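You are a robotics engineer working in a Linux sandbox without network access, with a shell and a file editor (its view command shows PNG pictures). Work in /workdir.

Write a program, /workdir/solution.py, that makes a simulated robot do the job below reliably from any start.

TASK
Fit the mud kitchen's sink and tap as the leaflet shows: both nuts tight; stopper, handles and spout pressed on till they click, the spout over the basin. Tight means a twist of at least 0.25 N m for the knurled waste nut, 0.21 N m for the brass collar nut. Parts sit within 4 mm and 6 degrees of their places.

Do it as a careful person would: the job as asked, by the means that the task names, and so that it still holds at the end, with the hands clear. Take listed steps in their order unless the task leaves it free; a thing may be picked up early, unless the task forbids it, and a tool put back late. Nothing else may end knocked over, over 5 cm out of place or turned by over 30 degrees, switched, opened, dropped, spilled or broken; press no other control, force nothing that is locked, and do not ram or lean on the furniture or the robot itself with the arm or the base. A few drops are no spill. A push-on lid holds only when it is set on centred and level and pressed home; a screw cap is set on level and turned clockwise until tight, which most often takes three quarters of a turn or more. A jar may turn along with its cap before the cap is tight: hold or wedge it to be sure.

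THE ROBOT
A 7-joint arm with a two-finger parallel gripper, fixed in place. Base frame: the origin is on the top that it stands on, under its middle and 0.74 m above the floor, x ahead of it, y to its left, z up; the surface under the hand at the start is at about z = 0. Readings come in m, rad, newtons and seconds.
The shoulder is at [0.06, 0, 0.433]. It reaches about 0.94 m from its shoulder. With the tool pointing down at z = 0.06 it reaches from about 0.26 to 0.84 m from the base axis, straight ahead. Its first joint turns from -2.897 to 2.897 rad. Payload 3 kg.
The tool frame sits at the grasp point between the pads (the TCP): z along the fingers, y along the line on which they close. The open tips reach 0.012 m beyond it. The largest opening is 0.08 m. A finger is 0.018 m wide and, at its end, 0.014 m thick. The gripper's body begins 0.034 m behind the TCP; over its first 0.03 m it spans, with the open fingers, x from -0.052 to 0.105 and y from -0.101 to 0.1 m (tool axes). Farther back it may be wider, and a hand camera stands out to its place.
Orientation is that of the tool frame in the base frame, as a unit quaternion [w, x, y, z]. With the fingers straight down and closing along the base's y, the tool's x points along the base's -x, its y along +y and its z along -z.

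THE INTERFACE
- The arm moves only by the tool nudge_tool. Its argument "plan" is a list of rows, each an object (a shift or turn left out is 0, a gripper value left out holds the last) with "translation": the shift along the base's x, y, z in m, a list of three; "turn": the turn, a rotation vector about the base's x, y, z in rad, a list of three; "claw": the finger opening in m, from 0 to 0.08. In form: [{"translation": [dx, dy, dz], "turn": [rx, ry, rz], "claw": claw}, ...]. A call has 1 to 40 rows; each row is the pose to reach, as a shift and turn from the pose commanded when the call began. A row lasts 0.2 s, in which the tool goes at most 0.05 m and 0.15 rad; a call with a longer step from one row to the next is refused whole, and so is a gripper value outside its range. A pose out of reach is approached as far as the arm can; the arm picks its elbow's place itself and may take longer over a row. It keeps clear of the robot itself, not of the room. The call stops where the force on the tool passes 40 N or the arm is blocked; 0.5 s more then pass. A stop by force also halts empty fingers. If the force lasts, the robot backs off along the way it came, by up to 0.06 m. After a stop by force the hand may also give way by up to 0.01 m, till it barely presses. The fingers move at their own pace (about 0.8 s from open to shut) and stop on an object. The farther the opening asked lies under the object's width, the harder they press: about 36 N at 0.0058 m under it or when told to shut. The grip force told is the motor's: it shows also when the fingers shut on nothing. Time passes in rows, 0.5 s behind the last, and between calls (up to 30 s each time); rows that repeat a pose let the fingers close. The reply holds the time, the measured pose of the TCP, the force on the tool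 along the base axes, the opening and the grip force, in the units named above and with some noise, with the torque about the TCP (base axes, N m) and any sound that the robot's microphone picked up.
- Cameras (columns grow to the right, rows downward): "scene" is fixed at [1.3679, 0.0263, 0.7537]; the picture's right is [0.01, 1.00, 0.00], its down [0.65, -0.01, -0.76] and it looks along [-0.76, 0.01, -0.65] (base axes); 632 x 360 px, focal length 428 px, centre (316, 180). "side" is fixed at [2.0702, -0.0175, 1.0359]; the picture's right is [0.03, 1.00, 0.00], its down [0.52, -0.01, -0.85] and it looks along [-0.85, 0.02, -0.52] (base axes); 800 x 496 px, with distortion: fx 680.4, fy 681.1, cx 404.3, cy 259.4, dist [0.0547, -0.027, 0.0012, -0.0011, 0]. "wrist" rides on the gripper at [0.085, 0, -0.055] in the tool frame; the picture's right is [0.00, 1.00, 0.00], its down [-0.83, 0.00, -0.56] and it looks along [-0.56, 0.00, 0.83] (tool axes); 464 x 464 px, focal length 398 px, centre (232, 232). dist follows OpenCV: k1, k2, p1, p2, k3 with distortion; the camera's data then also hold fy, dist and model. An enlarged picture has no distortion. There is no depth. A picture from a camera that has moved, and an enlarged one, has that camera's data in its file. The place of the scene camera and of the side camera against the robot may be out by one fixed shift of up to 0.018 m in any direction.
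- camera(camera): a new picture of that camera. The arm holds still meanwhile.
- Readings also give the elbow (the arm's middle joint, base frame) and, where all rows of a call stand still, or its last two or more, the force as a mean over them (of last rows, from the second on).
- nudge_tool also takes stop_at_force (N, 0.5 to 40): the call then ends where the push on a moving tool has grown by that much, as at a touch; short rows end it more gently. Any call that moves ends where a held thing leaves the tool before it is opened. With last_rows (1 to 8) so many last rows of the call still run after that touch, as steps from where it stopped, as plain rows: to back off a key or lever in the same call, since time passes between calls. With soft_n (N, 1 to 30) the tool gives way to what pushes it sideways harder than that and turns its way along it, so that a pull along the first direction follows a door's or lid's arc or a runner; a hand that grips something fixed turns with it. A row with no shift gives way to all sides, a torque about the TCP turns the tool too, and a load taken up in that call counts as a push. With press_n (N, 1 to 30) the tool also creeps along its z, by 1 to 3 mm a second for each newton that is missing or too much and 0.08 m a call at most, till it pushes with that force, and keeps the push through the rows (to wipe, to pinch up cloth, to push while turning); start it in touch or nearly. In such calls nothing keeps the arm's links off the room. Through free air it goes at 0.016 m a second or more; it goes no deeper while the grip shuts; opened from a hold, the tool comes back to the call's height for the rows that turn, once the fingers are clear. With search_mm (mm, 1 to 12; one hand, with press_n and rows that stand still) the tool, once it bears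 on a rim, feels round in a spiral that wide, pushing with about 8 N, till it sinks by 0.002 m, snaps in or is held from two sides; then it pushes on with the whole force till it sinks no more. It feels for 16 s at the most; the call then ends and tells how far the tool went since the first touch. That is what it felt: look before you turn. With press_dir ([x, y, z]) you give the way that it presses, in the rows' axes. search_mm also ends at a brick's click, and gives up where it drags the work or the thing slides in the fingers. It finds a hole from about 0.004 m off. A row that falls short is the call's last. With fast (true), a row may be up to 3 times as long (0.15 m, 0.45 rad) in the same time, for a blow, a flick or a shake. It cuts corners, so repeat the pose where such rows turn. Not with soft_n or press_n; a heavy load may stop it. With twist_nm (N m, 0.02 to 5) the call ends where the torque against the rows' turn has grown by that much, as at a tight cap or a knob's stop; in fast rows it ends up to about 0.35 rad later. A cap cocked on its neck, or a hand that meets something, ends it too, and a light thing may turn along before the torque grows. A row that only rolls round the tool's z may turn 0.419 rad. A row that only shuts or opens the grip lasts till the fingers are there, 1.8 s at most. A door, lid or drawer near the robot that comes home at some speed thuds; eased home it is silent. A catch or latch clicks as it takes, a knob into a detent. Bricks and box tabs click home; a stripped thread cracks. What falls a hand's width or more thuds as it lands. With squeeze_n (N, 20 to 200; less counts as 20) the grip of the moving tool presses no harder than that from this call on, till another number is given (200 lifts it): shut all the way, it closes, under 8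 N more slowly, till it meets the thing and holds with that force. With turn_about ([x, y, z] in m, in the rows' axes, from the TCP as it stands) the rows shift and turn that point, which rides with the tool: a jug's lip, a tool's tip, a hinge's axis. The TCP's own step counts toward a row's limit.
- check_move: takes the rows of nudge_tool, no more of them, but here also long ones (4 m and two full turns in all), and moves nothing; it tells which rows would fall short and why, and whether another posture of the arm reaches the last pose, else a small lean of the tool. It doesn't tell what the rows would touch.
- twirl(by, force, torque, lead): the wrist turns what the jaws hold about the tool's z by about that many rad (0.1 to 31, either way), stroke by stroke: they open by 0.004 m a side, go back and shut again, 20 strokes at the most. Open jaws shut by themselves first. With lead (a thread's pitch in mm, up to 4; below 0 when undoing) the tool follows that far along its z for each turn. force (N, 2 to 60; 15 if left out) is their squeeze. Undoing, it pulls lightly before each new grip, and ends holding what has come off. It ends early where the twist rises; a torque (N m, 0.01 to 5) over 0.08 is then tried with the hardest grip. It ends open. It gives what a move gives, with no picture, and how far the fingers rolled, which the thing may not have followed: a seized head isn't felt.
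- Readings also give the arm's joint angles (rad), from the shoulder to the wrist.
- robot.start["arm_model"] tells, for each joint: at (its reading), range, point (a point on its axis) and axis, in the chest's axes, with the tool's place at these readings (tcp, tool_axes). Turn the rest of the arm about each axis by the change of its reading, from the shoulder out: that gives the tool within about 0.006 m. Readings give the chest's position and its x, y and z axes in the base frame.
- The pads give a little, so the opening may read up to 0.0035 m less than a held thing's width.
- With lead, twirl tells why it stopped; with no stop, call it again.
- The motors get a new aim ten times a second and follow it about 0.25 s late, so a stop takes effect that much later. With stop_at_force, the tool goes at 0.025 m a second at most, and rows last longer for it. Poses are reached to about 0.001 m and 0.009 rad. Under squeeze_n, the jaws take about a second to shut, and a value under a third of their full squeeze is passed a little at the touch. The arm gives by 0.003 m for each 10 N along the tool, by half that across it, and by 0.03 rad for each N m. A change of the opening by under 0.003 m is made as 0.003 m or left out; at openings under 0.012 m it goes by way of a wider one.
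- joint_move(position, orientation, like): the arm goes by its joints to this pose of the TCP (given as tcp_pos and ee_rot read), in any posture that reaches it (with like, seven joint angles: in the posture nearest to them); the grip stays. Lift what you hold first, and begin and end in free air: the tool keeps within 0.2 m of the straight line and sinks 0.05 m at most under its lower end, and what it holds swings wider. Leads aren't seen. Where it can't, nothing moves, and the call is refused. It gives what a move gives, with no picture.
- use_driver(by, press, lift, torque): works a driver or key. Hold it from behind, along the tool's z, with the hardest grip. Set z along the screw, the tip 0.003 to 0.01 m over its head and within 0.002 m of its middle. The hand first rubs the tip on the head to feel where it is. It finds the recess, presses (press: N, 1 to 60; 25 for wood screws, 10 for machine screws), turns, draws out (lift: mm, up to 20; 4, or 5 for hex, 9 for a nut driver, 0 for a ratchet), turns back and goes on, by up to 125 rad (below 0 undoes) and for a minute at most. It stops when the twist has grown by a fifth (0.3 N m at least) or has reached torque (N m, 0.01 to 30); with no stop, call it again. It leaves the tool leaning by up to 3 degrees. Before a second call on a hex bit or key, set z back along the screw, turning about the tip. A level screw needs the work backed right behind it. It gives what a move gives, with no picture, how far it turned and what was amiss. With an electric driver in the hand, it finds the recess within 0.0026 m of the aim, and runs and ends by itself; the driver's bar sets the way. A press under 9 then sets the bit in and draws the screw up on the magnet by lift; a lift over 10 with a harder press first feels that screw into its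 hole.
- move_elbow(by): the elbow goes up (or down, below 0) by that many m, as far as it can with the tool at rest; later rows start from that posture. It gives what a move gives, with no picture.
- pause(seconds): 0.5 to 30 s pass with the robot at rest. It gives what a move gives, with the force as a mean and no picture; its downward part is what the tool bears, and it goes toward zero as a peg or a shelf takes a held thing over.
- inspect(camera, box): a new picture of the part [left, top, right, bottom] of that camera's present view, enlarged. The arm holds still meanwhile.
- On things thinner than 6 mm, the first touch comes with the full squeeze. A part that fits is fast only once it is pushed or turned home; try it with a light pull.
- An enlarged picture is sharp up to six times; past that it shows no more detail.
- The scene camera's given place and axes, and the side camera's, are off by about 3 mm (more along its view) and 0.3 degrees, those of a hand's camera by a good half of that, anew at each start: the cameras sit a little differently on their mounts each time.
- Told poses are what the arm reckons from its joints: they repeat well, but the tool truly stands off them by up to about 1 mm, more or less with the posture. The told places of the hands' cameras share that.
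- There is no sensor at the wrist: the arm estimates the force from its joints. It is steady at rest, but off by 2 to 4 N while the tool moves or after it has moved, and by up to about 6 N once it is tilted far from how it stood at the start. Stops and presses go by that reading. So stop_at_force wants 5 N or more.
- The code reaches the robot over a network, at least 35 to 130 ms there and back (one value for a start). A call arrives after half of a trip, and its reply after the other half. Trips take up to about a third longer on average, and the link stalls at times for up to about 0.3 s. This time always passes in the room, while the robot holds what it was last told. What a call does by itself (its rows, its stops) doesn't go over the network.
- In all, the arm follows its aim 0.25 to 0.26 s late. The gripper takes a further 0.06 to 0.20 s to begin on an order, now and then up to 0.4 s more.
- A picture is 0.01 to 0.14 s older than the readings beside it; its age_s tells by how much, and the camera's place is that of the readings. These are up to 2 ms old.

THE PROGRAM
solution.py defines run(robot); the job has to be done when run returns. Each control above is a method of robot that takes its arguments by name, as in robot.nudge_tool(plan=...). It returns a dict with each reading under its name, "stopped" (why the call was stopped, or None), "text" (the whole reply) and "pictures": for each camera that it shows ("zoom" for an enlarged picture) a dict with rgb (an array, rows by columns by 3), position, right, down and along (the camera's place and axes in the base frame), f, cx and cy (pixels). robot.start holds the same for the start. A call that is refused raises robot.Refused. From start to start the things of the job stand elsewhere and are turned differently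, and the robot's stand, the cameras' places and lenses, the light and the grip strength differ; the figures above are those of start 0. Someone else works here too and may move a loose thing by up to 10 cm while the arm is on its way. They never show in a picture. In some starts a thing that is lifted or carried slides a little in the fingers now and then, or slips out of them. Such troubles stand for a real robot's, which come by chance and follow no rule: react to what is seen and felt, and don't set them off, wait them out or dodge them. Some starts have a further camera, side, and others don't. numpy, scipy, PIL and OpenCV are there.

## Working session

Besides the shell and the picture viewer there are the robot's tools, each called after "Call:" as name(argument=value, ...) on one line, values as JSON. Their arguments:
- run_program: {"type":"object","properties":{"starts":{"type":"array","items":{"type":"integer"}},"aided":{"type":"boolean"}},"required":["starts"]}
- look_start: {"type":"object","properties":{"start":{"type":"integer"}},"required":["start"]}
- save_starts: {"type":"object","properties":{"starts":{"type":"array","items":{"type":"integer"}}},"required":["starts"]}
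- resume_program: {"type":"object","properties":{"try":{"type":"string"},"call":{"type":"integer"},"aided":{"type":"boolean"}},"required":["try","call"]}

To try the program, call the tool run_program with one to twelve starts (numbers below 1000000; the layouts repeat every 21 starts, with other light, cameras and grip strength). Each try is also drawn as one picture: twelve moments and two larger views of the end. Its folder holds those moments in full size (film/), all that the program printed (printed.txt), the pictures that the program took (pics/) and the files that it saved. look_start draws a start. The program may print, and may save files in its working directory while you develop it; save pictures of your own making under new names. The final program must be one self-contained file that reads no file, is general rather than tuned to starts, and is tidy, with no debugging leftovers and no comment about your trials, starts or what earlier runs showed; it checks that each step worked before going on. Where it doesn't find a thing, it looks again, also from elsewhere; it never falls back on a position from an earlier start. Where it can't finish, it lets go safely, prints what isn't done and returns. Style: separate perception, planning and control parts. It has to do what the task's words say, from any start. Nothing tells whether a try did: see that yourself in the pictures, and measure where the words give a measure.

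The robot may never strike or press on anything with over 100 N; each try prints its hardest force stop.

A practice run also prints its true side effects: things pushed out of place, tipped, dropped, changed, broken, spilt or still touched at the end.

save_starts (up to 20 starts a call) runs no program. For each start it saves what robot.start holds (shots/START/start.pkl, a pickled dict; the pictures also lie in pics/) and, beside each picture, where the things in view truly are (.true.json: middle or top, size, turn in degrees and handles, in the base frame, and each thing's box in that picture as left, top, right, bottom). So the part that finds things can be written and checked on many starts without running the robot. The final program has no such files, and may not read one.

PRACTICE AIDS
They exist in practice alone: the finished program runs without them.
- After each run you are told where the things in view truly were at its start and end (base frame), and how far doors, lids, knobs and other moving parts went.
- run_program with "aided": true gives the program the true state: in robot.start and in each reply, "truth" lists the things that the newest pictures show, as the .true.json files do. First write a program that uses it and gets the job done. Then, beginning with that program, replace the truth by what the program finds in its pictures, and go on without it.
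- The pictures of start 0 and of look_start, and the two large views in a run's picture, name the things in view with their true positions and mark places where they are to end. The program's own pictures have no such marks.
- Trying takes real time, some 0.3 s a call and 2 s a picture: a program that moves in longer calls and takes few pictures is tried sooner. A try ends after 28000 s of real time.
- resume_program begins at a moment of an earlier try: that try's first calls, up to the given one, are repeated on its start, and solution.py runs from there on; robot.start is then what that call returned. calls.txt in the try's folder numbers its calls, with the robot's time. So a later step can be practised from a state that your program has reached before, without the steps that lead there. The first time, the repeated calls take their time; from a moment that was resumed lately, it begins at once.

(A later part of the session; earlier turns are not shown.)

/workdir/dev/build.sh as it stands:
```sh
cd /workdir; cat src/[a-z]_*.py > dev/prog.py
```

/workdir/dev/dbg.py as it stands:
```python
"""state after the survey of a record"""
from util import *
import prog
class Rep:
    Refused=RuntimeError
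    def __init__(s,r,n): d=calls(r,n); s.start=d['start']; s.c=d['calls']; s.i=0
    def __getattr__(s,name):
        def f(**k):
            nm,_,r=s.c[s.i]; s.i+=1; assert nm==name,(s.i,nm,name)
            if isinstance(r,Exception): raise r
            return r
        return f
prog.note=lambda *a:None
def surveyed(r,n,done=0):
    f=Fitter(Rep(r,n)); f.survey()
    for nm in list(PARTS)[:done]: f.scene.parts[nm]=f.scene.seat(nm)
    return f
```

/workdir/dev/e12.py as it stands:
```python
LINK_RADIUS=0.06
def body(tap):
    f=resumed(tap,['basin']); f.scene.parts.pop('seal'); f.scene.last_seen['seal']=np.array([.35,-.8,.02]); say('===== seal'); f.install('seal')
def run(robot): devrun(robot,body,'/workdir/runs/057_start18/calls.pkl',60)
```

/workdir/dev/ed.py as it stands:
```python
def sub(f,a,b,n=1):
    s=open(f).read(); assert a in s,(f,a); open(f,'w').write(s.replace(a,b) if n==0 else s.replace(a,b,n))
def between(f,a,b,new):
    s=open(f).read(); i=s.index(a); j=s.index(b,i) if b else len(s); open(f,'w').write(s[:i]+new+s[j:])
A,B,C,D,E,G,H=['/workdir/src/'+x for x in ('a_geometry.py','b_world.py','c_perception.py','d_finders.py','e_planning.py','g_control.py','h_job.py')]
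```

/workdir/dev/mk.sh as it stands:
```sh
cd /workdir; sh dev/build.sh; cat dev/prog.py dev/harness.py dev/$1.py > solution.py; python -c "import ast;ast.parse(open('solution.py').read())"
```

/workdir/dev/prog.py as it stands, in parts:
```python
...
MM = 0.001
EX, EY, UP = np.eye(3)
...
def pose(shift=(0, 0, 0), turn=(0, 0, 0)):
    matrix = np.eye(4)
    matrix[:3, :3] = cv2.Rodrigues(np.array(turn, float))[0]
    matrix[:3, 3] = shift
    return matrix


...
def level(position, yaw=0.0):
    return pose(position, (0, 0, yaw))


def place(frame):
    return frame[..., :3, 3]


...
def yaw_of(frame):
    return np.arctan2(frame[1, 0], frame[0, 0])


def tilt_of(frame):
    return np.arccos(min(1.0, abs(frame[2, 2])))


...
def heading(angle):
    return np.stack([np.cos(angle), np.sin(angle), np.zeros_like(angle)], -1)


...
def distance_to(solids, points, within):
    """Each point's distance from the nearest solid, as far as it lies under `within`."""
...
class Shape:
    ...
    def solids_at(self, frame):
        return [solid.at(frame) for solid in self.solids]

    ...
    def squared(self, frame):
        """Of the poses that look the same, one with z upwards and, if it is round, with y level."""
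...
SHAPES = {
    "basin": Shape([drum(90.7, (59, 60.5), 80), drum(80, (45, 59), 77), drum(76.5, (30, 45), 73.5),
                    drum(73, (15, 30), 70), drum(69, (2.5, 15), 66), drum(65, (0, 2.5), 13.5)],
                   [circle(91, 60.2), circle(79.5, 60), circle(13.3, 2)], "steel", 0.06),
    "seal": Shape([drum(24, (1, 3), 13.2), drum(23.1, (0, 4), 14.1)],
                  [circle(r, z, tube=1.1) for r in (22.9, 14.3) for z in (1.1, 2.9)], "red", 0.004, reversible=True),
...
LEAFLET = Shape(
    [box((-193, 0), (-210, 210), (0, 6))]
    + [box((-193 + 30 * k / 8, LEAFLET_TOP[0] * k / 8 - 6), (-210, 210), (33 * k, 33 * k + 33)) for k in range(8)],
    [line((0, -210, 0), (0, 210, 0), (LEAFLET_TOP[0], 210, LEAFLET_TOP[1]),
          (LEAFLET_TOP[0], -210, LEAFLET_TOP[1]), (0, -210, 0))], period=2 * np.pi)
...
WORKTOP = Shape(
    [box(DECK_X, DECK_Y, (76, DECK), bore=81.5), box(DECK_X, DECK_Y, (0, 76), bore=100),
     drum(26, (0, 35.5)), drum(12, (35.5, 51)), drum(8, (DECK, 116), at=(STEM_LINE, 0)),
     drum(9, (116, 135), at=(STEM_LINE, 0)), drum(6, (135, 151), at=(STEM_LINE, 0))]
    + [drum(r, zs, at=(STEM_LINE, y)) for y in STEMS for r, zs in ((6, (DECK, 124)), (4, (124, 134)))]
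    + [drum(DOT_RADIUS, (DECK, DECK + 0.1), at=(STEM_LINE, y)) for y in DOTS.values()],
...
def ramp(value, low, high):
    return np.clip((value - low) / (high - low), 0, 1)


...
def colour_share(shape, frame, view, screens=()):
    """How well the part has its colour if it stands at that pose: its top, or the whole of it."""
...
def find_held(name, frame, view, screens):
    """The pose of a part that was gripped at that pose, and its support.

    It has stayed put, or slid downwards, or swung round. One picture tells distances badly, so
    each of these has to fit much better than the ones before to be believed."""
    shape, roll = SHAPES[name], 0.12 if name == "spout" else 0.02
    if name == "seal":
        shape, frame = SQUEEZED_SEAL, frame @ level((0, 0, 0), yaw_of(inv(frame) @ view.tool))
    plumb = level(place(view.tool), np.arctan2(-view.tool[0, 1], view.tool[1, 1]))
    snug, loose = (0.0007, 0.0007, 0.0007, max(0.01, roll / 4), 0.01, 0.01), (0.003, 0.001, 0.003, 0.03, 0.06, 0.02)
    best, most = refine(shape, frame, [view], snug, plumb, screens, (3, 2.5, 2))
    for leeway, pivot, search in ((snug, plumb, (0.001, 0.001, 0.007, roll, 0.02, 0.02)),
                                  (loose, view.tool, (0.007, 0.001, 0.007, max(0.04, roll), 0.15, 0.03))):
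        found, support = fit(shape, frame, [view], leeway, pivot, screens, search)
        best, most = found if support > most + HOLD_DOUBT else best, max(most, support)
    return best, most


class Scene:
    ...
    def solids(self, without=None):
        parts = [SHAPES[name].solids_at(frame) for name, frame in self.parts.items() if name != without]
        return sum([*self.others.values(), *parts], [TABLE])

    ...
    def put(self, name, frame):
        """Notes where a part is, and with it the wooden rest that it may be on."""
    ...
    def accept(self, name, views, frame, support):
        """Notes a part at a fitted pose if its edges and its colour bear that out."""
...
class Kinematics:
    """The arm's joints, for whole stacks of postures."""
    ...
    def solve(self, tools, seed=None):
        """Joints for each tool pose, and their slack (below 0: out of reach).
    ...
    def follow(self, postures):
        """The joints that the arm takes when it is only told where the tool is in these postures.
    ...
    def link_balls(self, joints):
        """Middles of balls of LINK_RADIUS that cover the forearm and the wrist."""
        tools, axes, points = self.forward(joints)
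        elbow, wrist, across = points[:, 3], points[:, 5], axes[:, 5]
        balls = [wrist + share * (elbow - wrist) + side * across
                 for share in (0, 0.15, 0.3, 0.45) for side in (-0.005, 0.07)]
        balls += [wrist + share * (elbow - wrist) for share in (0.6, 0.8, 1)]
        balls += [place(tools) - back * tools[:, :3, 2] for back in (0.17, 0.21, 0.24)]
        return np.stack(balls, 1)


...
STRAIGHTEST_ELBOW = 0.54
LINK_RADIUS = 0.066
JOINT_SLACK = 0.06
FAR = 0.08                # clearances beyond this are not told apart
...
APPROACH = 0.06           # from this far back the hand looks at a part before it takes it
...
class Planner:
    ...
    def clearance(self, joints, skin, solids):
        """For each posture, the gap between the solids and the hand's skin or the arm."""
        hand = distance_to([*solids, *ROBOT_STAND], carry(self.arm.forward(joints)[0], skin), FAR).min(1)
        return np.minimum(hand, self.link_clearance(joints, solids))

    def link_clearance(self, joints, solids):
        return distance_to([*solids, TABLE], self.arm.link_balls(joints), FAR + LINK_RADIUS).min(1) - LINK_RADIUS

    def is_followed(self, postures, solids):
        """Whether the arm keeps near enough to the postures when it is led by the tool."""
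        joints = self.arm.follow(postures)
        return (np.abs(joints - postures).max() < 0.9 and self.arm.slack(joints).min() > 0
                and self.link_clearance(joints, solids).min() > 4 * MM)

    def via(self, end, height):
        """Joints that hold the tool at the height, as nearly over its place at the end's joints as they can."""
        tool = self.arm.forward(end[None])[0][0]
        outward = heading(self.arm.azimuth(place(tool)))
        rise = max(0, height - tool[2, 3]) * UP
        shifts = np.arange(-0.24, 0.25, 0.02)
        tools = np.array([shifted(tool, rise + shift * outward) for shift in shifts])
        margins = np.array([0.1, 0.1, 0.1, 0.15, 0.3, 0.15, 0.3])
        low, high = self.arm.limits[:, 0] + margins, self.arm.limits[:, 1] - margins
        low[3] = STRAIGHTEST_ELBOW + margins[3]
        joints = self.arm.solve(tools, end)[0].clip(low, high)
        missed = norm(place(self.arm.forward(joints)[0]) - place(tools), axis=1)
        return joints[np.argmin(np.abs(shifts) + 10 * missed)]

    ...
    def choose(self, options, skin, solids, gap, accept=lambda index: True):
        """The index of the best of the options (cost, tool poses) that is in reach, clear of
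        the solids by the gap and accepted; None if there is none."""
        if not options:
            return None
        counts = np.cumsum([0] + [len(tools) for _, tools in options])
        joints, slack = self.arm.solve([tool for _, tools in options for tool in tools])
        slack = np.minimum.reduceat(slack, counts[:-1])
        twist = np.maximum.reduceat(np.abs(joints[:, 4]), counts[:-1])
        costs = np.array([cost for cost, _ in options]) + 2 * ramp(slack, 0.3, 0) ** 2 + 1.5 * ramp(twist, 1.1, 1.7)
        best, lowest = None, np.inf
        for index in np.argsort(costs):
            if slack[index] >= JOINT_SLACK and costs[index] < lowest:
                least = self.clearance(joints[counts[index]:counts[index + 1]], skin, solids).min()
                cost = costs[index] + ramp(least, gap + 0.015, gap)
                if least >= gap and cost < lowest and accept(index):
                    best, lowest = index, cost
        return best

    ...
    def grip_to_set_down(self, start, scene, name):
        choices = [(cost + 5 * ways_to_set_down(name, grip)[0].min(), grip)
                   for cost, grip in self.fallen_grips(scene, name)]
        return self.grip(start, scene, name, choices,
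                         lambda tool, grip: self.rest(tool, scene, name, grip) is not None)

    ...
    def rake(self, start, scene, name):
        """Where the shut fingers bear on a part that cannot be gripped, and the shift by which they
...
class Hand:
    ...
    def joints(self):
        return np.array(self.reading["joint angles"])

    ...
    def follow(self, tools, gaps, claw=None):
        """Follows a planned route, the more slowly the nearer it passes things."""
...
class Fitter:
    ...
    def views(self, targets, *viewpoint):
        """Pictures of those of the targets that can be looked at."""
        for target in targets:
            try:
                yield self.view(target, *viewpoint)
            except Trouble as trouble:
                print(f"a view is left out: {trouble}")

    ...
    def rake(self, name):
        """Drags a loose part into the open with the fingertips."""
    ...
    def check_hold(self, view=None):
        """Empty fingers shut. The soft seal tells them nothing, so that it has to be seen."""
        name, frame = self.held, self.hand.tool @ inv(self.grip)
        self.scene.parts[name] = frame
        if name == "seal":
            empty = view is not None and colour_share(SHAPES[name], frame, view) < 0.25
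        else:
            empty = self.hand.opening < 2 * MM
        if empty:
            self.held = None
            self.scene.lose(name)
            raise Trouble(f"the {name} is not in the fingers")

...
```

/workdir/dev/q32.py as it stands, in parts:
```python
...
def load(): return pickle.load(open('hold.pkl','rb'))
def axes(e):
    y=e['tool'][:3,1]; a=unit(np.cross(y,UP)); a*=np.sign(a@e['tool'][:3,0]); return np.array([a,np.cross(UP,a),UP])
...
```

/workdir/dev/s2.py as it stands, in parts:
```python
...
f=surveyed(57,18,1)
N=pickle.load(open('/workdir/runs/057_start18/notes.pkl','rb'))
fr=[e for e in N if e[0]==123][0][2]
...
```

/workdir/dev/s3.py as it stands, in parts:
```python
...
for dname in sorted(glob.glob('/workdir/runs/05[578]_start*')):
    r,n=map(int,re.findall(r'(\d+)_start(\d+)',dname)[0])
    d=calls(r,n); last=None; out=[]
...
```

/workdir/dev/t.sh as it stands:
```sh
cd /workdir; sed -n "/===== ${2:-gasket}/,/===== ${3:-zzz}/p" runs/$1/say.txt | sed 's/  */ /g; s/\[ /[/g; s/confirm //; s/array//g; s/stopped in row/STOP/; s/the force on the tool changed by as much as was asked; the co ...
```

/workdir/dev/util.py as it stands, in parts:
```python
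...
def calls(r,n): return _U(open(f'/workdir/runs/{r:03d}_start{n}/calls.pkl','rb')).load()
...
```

```bash
cd /workdir/dev && cat > /tmp/ed2.py <<'E'
from ed import *
sub(E,'''        balls += [wrist + share * (elbow - wrist) for share in (0.6, 0.8, 1)]
''','''        balls += [wrist + share * (elbow - wrist) for share in (0.6, 0.8)]
        balls += [elbow + side * axes[:, 3] for side in (-0.06, 0, 0.06)]
''')
sub(E,'cover the forearm and the wrist','cover the elbow, the forearm and the wrist')
sub(H,'''        if name == "seal":
            empty = view is not None and colour_share(SHAPES[name], frame, view) < 0.25
        else:
            empty = self.hand.opening < 2 * MM
        if empty:
''','''        if self.hand.opening < 2 * MM or name == "seal" and view and colour_share(SHAPES[name], frame, view) < 0.25:
''')
sub(H,'"""Empty fingers shut. The soft seal tells them nothing, so that it has to be seen."""','"""Empty fingers shut. They are not shut on the soft seal\'s rim, so that it has to be seen."""')
E
PYTHONPATH=. python /tmp/ed2.py; sh mk.sh r1; cat > s4.py <<'E'
from util import *
import re,prog
prog.LINK_RADIUS=0.06
for dname in sorted(glob.glob('/workdir/runs/05[57]_start*')):
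    r,n=map(int,re.findall(r'(\d+)_start(\d+)',dname)[0])
    d=calls(r,n); N=pickle.load(open(dname+'/notes.pkl','rb')); W=[e for e in N if e[1]=='calib'][0][2]
    lf=None
    for nm,k,rep in [('s',0,d['start'])]+d['calls']:
        if isinstance(rep,Exception) or not rep.get('truth'): continue
        tt=rep['truth']; tt=tt['things'] if isinstance(tt,dict) else tt
        e=[t for t in tt if t['name']=='leaflet']
        if e: lf=e[0]; break
    yaw=np.radians(lf['yaw'])+np.pi/2
    if np.cos(yaw-yaw_of(W))<0: yaw+=np.pi
    LF=level(np.r_[lf['centre'][:2],0]+0.0965*heading(yaw),yaw)
    arm=Kinematics(d['start'])
    idx=[i for i,(nm,k,rep) in enumerate(d['calls']) if not isinstance(rep,Exception) and 'joint angles' in rep]
    Q=np.array([d['calls'][i][2]['joint angles'] for i in idx]); B=arm.link_balls(Q)
    o=[]
    for key,s in (('leaflet',LEAFLET.solids_at(LF)),('top',WORKTOP.solids_at(W))):
        dd=distance_to(s,B,0.3)-0.06; j=np.unravel_index(dd.argmin(),dd.shape); o.append((key,round(dd.min()*1e3),idx[j[0]]+1,int(j[1])))
        if (r,n)==(57,18) and key=='leaflet':
            print([(c,round(dd[idx.index(c-1)].min()*1e3),int(dd[idx.index(c-1)].argmin())) for c in (129,130,136,142,148,171)])
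    print(r,n,o,[i+1 for i in idx if 'leant' in d['calls'][i][2]['text']][:5])
E
python s4.py
```

```text
55 0 [('leaflet', 7, 132, 0), ('top', 54, 69, 1)] []
55 10 [('leaflet', 72, 148, 13), ('top', 48, 207, 13)] []
55 11 [('leaflet', 16, 120, 0), ('top', 57, 172, 1)] []
55 12 [('leaflet', 58, 131, 4), ('top', 47, 161, 13)] []
55 13 [('leaflet', 63, 126, 4), ('top', 46, 126, 1)] []
55 14 [('leaflet', 36, 141, 2), ('top', 48, 327, 13)] []
55 16 [('leaflet', 108, 117, 13), ('top', 64, 200, 13)] []
55 3 [('leaflet', 13, 150, 2), ('top', 4, 153, 1)] []
55 4 [('leaflet', 20, 118, 0), ('top', 19, 199, 13)] []
55 5 [('leaflet', 20, 96, 0), ('top', 35, 131, 3)] []
55 7 [('leaflet', 88, 95, 0), ('top', 65, 213, 13)] []
55 9 [('leaflet', 94, 129, 10), ('top', 60, 293, 13)] []
57 1 [('leaflet', 7, 129, 0), ('top', 54, 279, 13)] []
57 10 [('leaflet', 71, 93, 13), ('top', 48, 156, 13)] []
57 11 [('leaflet', 32, 175, 4), ('top', 60, 175, 1)] []
57 15 [('leaflet', 58, 121, 4), ('top', 72, 40, 0)] []
57 16 [('leaflet', 95, 97, 0), ('top', 64, 178, 13)] []
57 17 [('leaflet', 97, 91, 13), ('top', 25, 291, 13)] []
[(129, 41, 0), (130, -4, 10), (136, -4, 10), (142, -7, 10), (148, -9, 10), (171, -14, 10)]
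57 18 [('leaflet', -32, 533, 10), ('top', -6, 356, 3)] [130, 131, 136, 137, 142]
57 19 [('leaflet', 70, 130, 6), ('top', 57, 72, 13)] []
57 2 [('leaflet', 25, 102, 0), ('top', 68, 216, 13)] []
57 4 [('leaflet', 35, 102, 0), ('top', 19, 164, 13)] []
57 7 [('leaflet', 96, 208, 0), ('top', 65, 208, 13)] []
57 8 [('leaflet', 11, 136, 2), ('top', 60, 90, 1)] []
```

```bash
cd /workdir/dev && cat > /tmp/ed3.py <<'E'
from ed import *
sub(E,'LINK_RADIUS = 0.066\n','LINK_RADIUS = 0.06\n')
sub(E,'self.link_clearance(joints, solids).min() > 4 * MM)','self.link_clearance(joints, solids).min() > 0.01)')
E
PYTHONPATH=. python /tmp/ed3.py; sh mk.sh r1; cat > s2.py <<'E'
from dbg import *
import time
f=surveyed(57,18,1)
N=pickle.load(open('/workdir/runs/057_start18/notes.pkl','rb'))
fr=[e for e in N if e[0]==123][0][2]
f.scene.put('seal',SHAPES['seal'].squared(fr))
P=f.planner
g=P.grip_to_set_down(f.hand.aim,f.scene,'seal')
if g is not None:
    tool=f.scene.parts['seal']@g
    q,sl=P.arm.solve([tool])
    print(place(tool)*1e3,'tilt',tilt_of(tool),'closing.z',g[2,1],q.round(2),sl,P.link_clearance(q,f.scene.solids('seal'))*1e3)
r=P.rake(f.hand.aim,f.scene,'seal'); print(r)
E
python s2.py
```

```text
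[ 350.14 -800.57   31.7 ] tilt 0.7000000000000002 closing.z 0.8930008943616254 [[-1.24  1.65  0.    0.64 -0.28  0.16 -2.82]] [0.08] [1.73]
[array([[ 0.33, -0.92,  0.2 ,  0.35],
       [-0.79, -0.38, -0.48, -0.8 ],
       [ 0.52,  0.  , -0.85,  0.06],
       [ 0.  ,  0.  ,  0.  ,  1.  ]]), array([[ 0.33, -0.92,  0.2 ,  0.39],
       [-0.79, -0.38, -0.48, -0.74],
       [ 0.52,  0.  , -0.85,  0.06],
       [ 0.  ,  0.  ,  0.  ,  1.  ]])]
```

```bash
cd /workdir/dev && cat >> s2.py <<'E'
t=time.time()
post=P.arm.solve([tool@pose(-b*UP) for b in np.linspace(APPROACH,0,13)])[0]
fo=P.arm.follow(post)
print(time.time()-t)
print(np.c_[post,P.link_clearance(post,f.scene.solids('seal'))*1e3][::3])
print(np.c_[fo,P.link_clearance(fo,f.scene.solids('seal'))*1e3][::3])
E
python s2.py
```

```text
[ 350.14 -800.57   31.7 ] tilt 0.7000000000000002 closing.z 0.8930008943616254 [[-1.24  1.65  0.    0.64 -0.28  0.16 -2.82]] [0.08] [1.73]
[array([[ 0.33, -0.92,  0.2 ,  0.35],
       [-0.79, -0.38, -0.48, -0.8 ],
       [ 0.52,  0.  , -0.85,  0.06],
       [ 0.  ,  0.  ,  0.  ,  1.  ]]), array([[ 0.33, -0.92,  0.2 ,  0.39],
       [-0.79, -0.38, -0.48, -0.74],
       [ 0.52,  0.  , -0.85,  0.06],
       [ 0.  ,  0.  ,  0.  ,  1.  ]])]
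0.005122184753417969
[[-1.31  1.28  0.    1.16 -0.95  0.   -2.19 29.83]
 [-1.29  1.35  0.    1.08 -0.79  0.01 -2.34 20.91]
 [-1.28  1.42  0.    0.99 -0.62  0.03 -2.5  15.84]
 [-1.26  1.51  0.    0.87 -0.45  0.07 -2.66 11.74]
 [-1.24  1.65  0.    0.64 -0.28  0.16 -2.82  1.73]]
[[ -1.31   1.28   0.     1.16  -0.95   0.    -2.19  29.83]
 [ -1.33   1.35   0.06   1.06  -0.93   0.04  -2.26  23.95]
 [ -1.36   1.43   0.12   0.95  -0.9    0.09  -2.34  20.23]
 [ -1.37   1.53   0.19   0.81  -0.86   0.14  -2.45   9.72]
 [ -1.37   1.67   0.28   0.6   -0.79   0.22  -2.6  -17.88]]
```

```bash
cd /workdir/dev && cat > /tmp/ed4.py <<'E'
from ed import *
sub(E,'''    def via(self, end, height):''','''    def is_reached(self, postures, solids):
        """Whether the arm stays clear when the tool leads it to the first posture from each of the others."""
        return all(self.link_clearance(self.arm.follow(np.linspace(other, postures[0], 10)), solids).min() > 0
                   for other in postures[1:])

    def via(self, end, height):''')
sub(E,'''                least = self.clearance(joints[counts[index]:counts[index + 1]], skin, solids).min()
                cost = costs[index] + ramp(least, gap + 0.015, gap)
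                if least >= gap and cost < lowest and accept(index):
''','''                postures = joints[counts[index]:counts[index + 1]]
                least = self.clearance(postures, skin, solids).min()
                cost = costs[index] + ramp(least, gap + 0.015, gap)
                if least >= gap and cost < lowest and self.is_reached(postures, solids) and accept(index):
''')
sub(H,'''    except Trouble as trouble:
        print(f"{trouble}; not done''','''    except Exception as trouble:
        print(f"{trouble}; not done''')
E
PYTHONPATH=. python /tmp/ed4.py; sed -i '1d' e12.py; sh mk.sh e12; python s2.py 2>&1 | head -12
```

```text
[array([[ 0.33, -0.92,  0.2 ,  0.35],
       [-0.79, -0.38, -0.48, -0.8 ],
       [ 0.52,  0.  , -0.85,  0.06],
       [ 0.  ,  0.  ,  0.  ,  1.  ]]), array([[ 0.33, -0.92,  0.2 ,  0.39],
       [-0.79, -0.38, -0.48, -0.74],
       [ 0.52,  0.  , -0.85,  0.06],
       [ 0.  ,  0.  ,  0.  ,  1.  ]])]
Traceback (most recent call last):
  File "/workdir/dev/s2.py", line 15, in <module>
    post=P.arm.solve([tool@pose(-b*UP) for b in np.linspace(APPROACH,0,13)])[0]
                      ^^^^
NameError: name 'tool' is not defined. Did you mean: 'bool'?
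```

Call:
resume_program(try="057_start18", call=113, aided=true)

```text
start 18: the program ran to its end; ended at 1049 s after 232 calls; force stops 0; side effects: none; picture: runs/059_start18/film.png
truly, at the start (base frame, m): small steel basin middle [0.446, -0.655, 0.031], turned 81.0 degrees; red waste seal middle [0.282, -0.637, 0.018], turned 94.0 degrees; black tap gasket middle [0.278, -0.048, 0.023], turned 61.0 degrees; chrome tap bridge middle [0.42, -0.051, 0.01], turned 97.0 degrees; knurled waste nut middle [0.222, -0.724, 0.009], turned 92.0 degrees; black sink stopper middle [0.235, -0.793, 0.015], turned 127.0 degrees; brass collar nut middle [0.536, -0.144, 0.007], turned 60.0 degrees; red tap handle middle [0.495, -0.05, 0.013], turned 75.0 degrees; blue tap handle middle [0.51, 0.1, 0.013], turned 88.0 degrees; swan neck spout middle [0.264, 0.027, 0.069], turned -29.0 degrees; tap parts board middle [0.27, -0.021, 0.015], turned 61.0 degrees; leaflet middle [0.119, -0.392, 0.133], turned 89.0 degrees
truly, at the end (base frame, m): small steel basin middle [0.434, -0.351, 0.067], turned 125.0 degrees; red waste seal middle [0.377, -0.796, 0.002], turned -1.0 degrees; black tap gasket middle [0.278, -0.048, 0.023], turned 61.0 degrees; chrome tap bridge middle [0.42, -0.051, 0.01], turned 97.0 degrees; knurled waste nut middle [0.222, -0.724, 0.009], turned 92.0 degrees; black sink stopper middle [0.235, -0.793, 0.015], turned 127.0 degrees; brass collar nut middle [0.536, -0.144, 0.007], turned 60.0 degrees; red tap handle middle [0.495, -0.05, 0.013], turned 75.0 degrees; blue tap handle middle [0.51, 0.1, 0.013], turned 88.0 degrees; swan neck spout middle [0.264, 0.027, 0.069], turned -29.0 degrees; ribbed seal rest middle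 [0.282, -0.638, 0.008], turned 94.0 degrees
```

```bash
cd /workdir && sh dev/t.sh 059_start18 seal | cut -c1-150| head -60;  sh dev/t.sh 059_start18 seal | tail -12
```

```text
===== seal
 35 4 t263 [365.4 -764. 356.7] F [3.1, 1.8, 0.3] w 0.08 
 38 22 t269 [353.5 -775.4 235.8] F [1.3, 1.1, -1.4] w 0.08 
 39 21 t274 [327.6 -789.2 139. ] F [2.4, 0.5, -3.3] w 0.08 
 42 21 t280 [332.4 -750.3 131.3] F [1.8, 0.6, 0.0] w 0.08 
 45 21 t286 [359.8 -776.1 139.1] F [0.9, 2.0, 0.1] w 0.08 
* 47 stray seal 0.85 mid [350.2 -800. 23.2] tilt 91 true [350.0, -801.0, 22.0] tilt 91
 48 4 t307 [360.4 -776.4 139.5] F [0.9, 1.6, -0.1] w 0.004 
 49 9 t309 [350.4 -800.1 103.1] F [2.0, 0.1, -0.7] w 0.004 
 50 joint 0 t311 [350.6 -799.8 102.2] F [2.5, 1.0, -1.1] w 0.004 
 51 15 {'saf': 7} t314 [349.8 -799.8 59.3] F [2.3, 2.0, -2.1] w 0.004 
 52 24 {'press_n': 8, 'press_dir': [0, 0, -1]} t320 [384.5 -743.6 15.2] F [-0.6, -6.9, 6.4] w 0.0039 
 53 6 t321 [385.6 -739.4 48.1] F [2.2, 0.2, -1.7] w 0.004 
# the seal could not be gripped where it lay; trying again
 54 9 {'saf': 28} t324 [385.1 -738.9 88.3] F [2.6, 1.5, -1.7] w 0.004 
 55 8 t326 [371.7 -704.1 356.3] F [2.4, 1.9, -1.8] w 0.0795 
 58 25 t333 [361.1 -758.6 263.1] F [1.2, 1.6, -0.8] w 0.0795 
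 59 26 t339 [354.3 -780.9 159.8] F [1.6, 1.8, -2.2] w 0.0795 
 60 6 t341 [353.7 -781.5 139.9] F [1.6, 0.5, -1.8] w 0.0795 
 61 joint 0 t342 [354.8 -781.9 139.4] F [1.4, 1.7, -2.2] w 0.0795 
 64 22 t349 [357.6 -744.8 131.1] F [1.6, 1.7, -0.7] w 0.0795 
 67 22 t355 [386.5 -768.5 139.5] F [1.5, 3.0, -1.0] w 0.0795 
* 69 stray seal 0.91 mid [377. -794.6 2.8] tilt 179 true [377.0, -796.0, 2.0] tilt 180
# the seal could not be gripped where it lay; trying again
 70 9 {'saf': 28} t378 [386.3 -768.8 179.6] F [0.8, 0.9, -0.4] w 0.0795 
 71 6 t380 [392.7 -759. 356. ] F [1.4, 1.4, -1.5] w 0.0795 
 74 22 t387 [379.8 -768.4 232.6] F [2.5, 1.0, -0.7] w 0.0795 
 75 21 t392 [353.3 -784.1 140.4] F [2.1, 0.7, -1.6] w 0.0795 
 78 22 t398 [356.1 -747.7 130.7] F [1.1, 1.5, -0.4] w 0.0795 
 81 22 t404 [385.3 -771.5 139.7] F [1.4, 1.3, -0.9] w 0.0795 
* 83 stray seal 0.93 mid [376.8 -794.5 3. ] tilt 2 true [377.0, -796.0, 2.0] tilt 180
# the seal could not be gripped where it lay; trying again
 84 9 {'saf': 28} t427 [384.7 -771.5 180.5] F [1.7, 2.4, -1.0] w 0.0795 
 85 6 t428 [392.9 -757.6 354.8] F [0.0, 1.7, -2.0] w 0.0795 
 88 23 t435 [380. -769.2 229.1] F [0.9, 0.8, -0.5] w 0.0795 
 89 20 t440 [353. -785.1 140.5] F [1.5, 1.2, -1.2] w 0.0795 
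 92 22 t446 [356. -746.3 130.9] F [1.3, 2.1, -1.7] w 0.0795 
 95 22 t452 [385.9 -771.3 139.7] F [0.8, 2.8, -1.9] w 0.0795 
* 97 stray seal 0.93 mid [377.2 -794.3 2.9] tilt 180 true [377.0, -796.0, 2.0] tilt 180
# the seal could not be gripped where it lay; trying again
 98 9 {'saf': 28} t477 [385.4 -771. 179.3] F [1.8, 1.2, -1.5] w 0.0795 
 99 6 t479 [392.4 -758.5 355.7] F [1.6, 0.6, -1.2] w 0.0795 
 102 23 t486 [379.7 -769.9 229.4] F [0.5, 1.3, 0.0] w 0.0795 
 103 20 t490 [353. -784.5 140.3] F [3.5, 1.8, -1.2] w 0.0795 
 106 22 t496 [356.1 -747.2 131.8] F [1.1, 0.9, -0.4] w 0.0795 
 109 22 t503 [384.8 -770.9 139.4] F [1.5, 2.1, -1.8] w 0.0795 
* 111 stray seal 0.94 mid [376.9 -794.5 2.8] tilt 179 true [377.0, -796.0, 2.0] tilt 180
# the seal could not be gripped where it lay; trying again
 112 9 {'saf': 28} t527 [384.5 -771.3 179.1] F [1.6, 1.2, -0.3] w 0.0795 
 113 6 t529 [393.4 -757.9 355.9] F [1.8, 0.5, -0.1] w 0.0795 
 116 23 t536 [379.6 -770.7 230.7] F [2.3, 0.8, 0.1] w 0.0795 
 117 20 t540 [353.8 -784.4 140.1] F [1.1, 0.6, -1.6] w 0.0795 
 120 21 t546 [356.1 -747.1 130.8] F [1.5, 1.5, -2.0] w 0.0795 
 123 22 t552 [386.2 -770.9 139.7] F [1.7, 0.3, 0.0] w 0.0795 
* 125 stray seal 0.90 mid [377.1 -794.7 3.2] tilt 3 true [377.0, -796.0, 2.0] tilt 180
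# the seal could not be gripped where it lay; trying again
 126 9 {'saf': 28} t577 [385.9 -771. 180.2] F [0.2, 1.5, -1.3] w 0.0795 
 127 6 t578 [392.7 -758.9 355.4] F [0.1, 1.7, -1.4] w 0.0795 
 130 23 t585 [380.9 -770.4 231. ] F [1.3, 2.0, -1.3] w 0.0795 
 131 21 t590 [353.1 -784.7 140.1] F [2.3, -0.1, -2.6] w 0.0795 
 258 21 t1036 [352.9 -784.3 139.8] F [2.1, 1.5, -1.6] w 0.0795 
 261 21 t1042 [355.6 -746.7 131.4] F [1.1, 1.2, -1.1] w 0.0795 
 264 21 t1048 [385.6 -771.4 139.6] F [1.7, 0.8, -0.6] w 0.0795 
* 266 stray seal 0.93 mid [377.3 -794.6 3.1] tilt 179 true [377.0, -796.0, 2.0] tilt 180
# the seal could not be gripped where it lay; trying again
Traceback (most recent call last):
<run_path>.Trouble: the seal could not be fitted

real time 736
```

```bash
cd /workdir && sh dev/mk.sh r1 && rm -rf /tmp/src_060 && cp -r src /tmp/src_060
```

```text
(no output)
```

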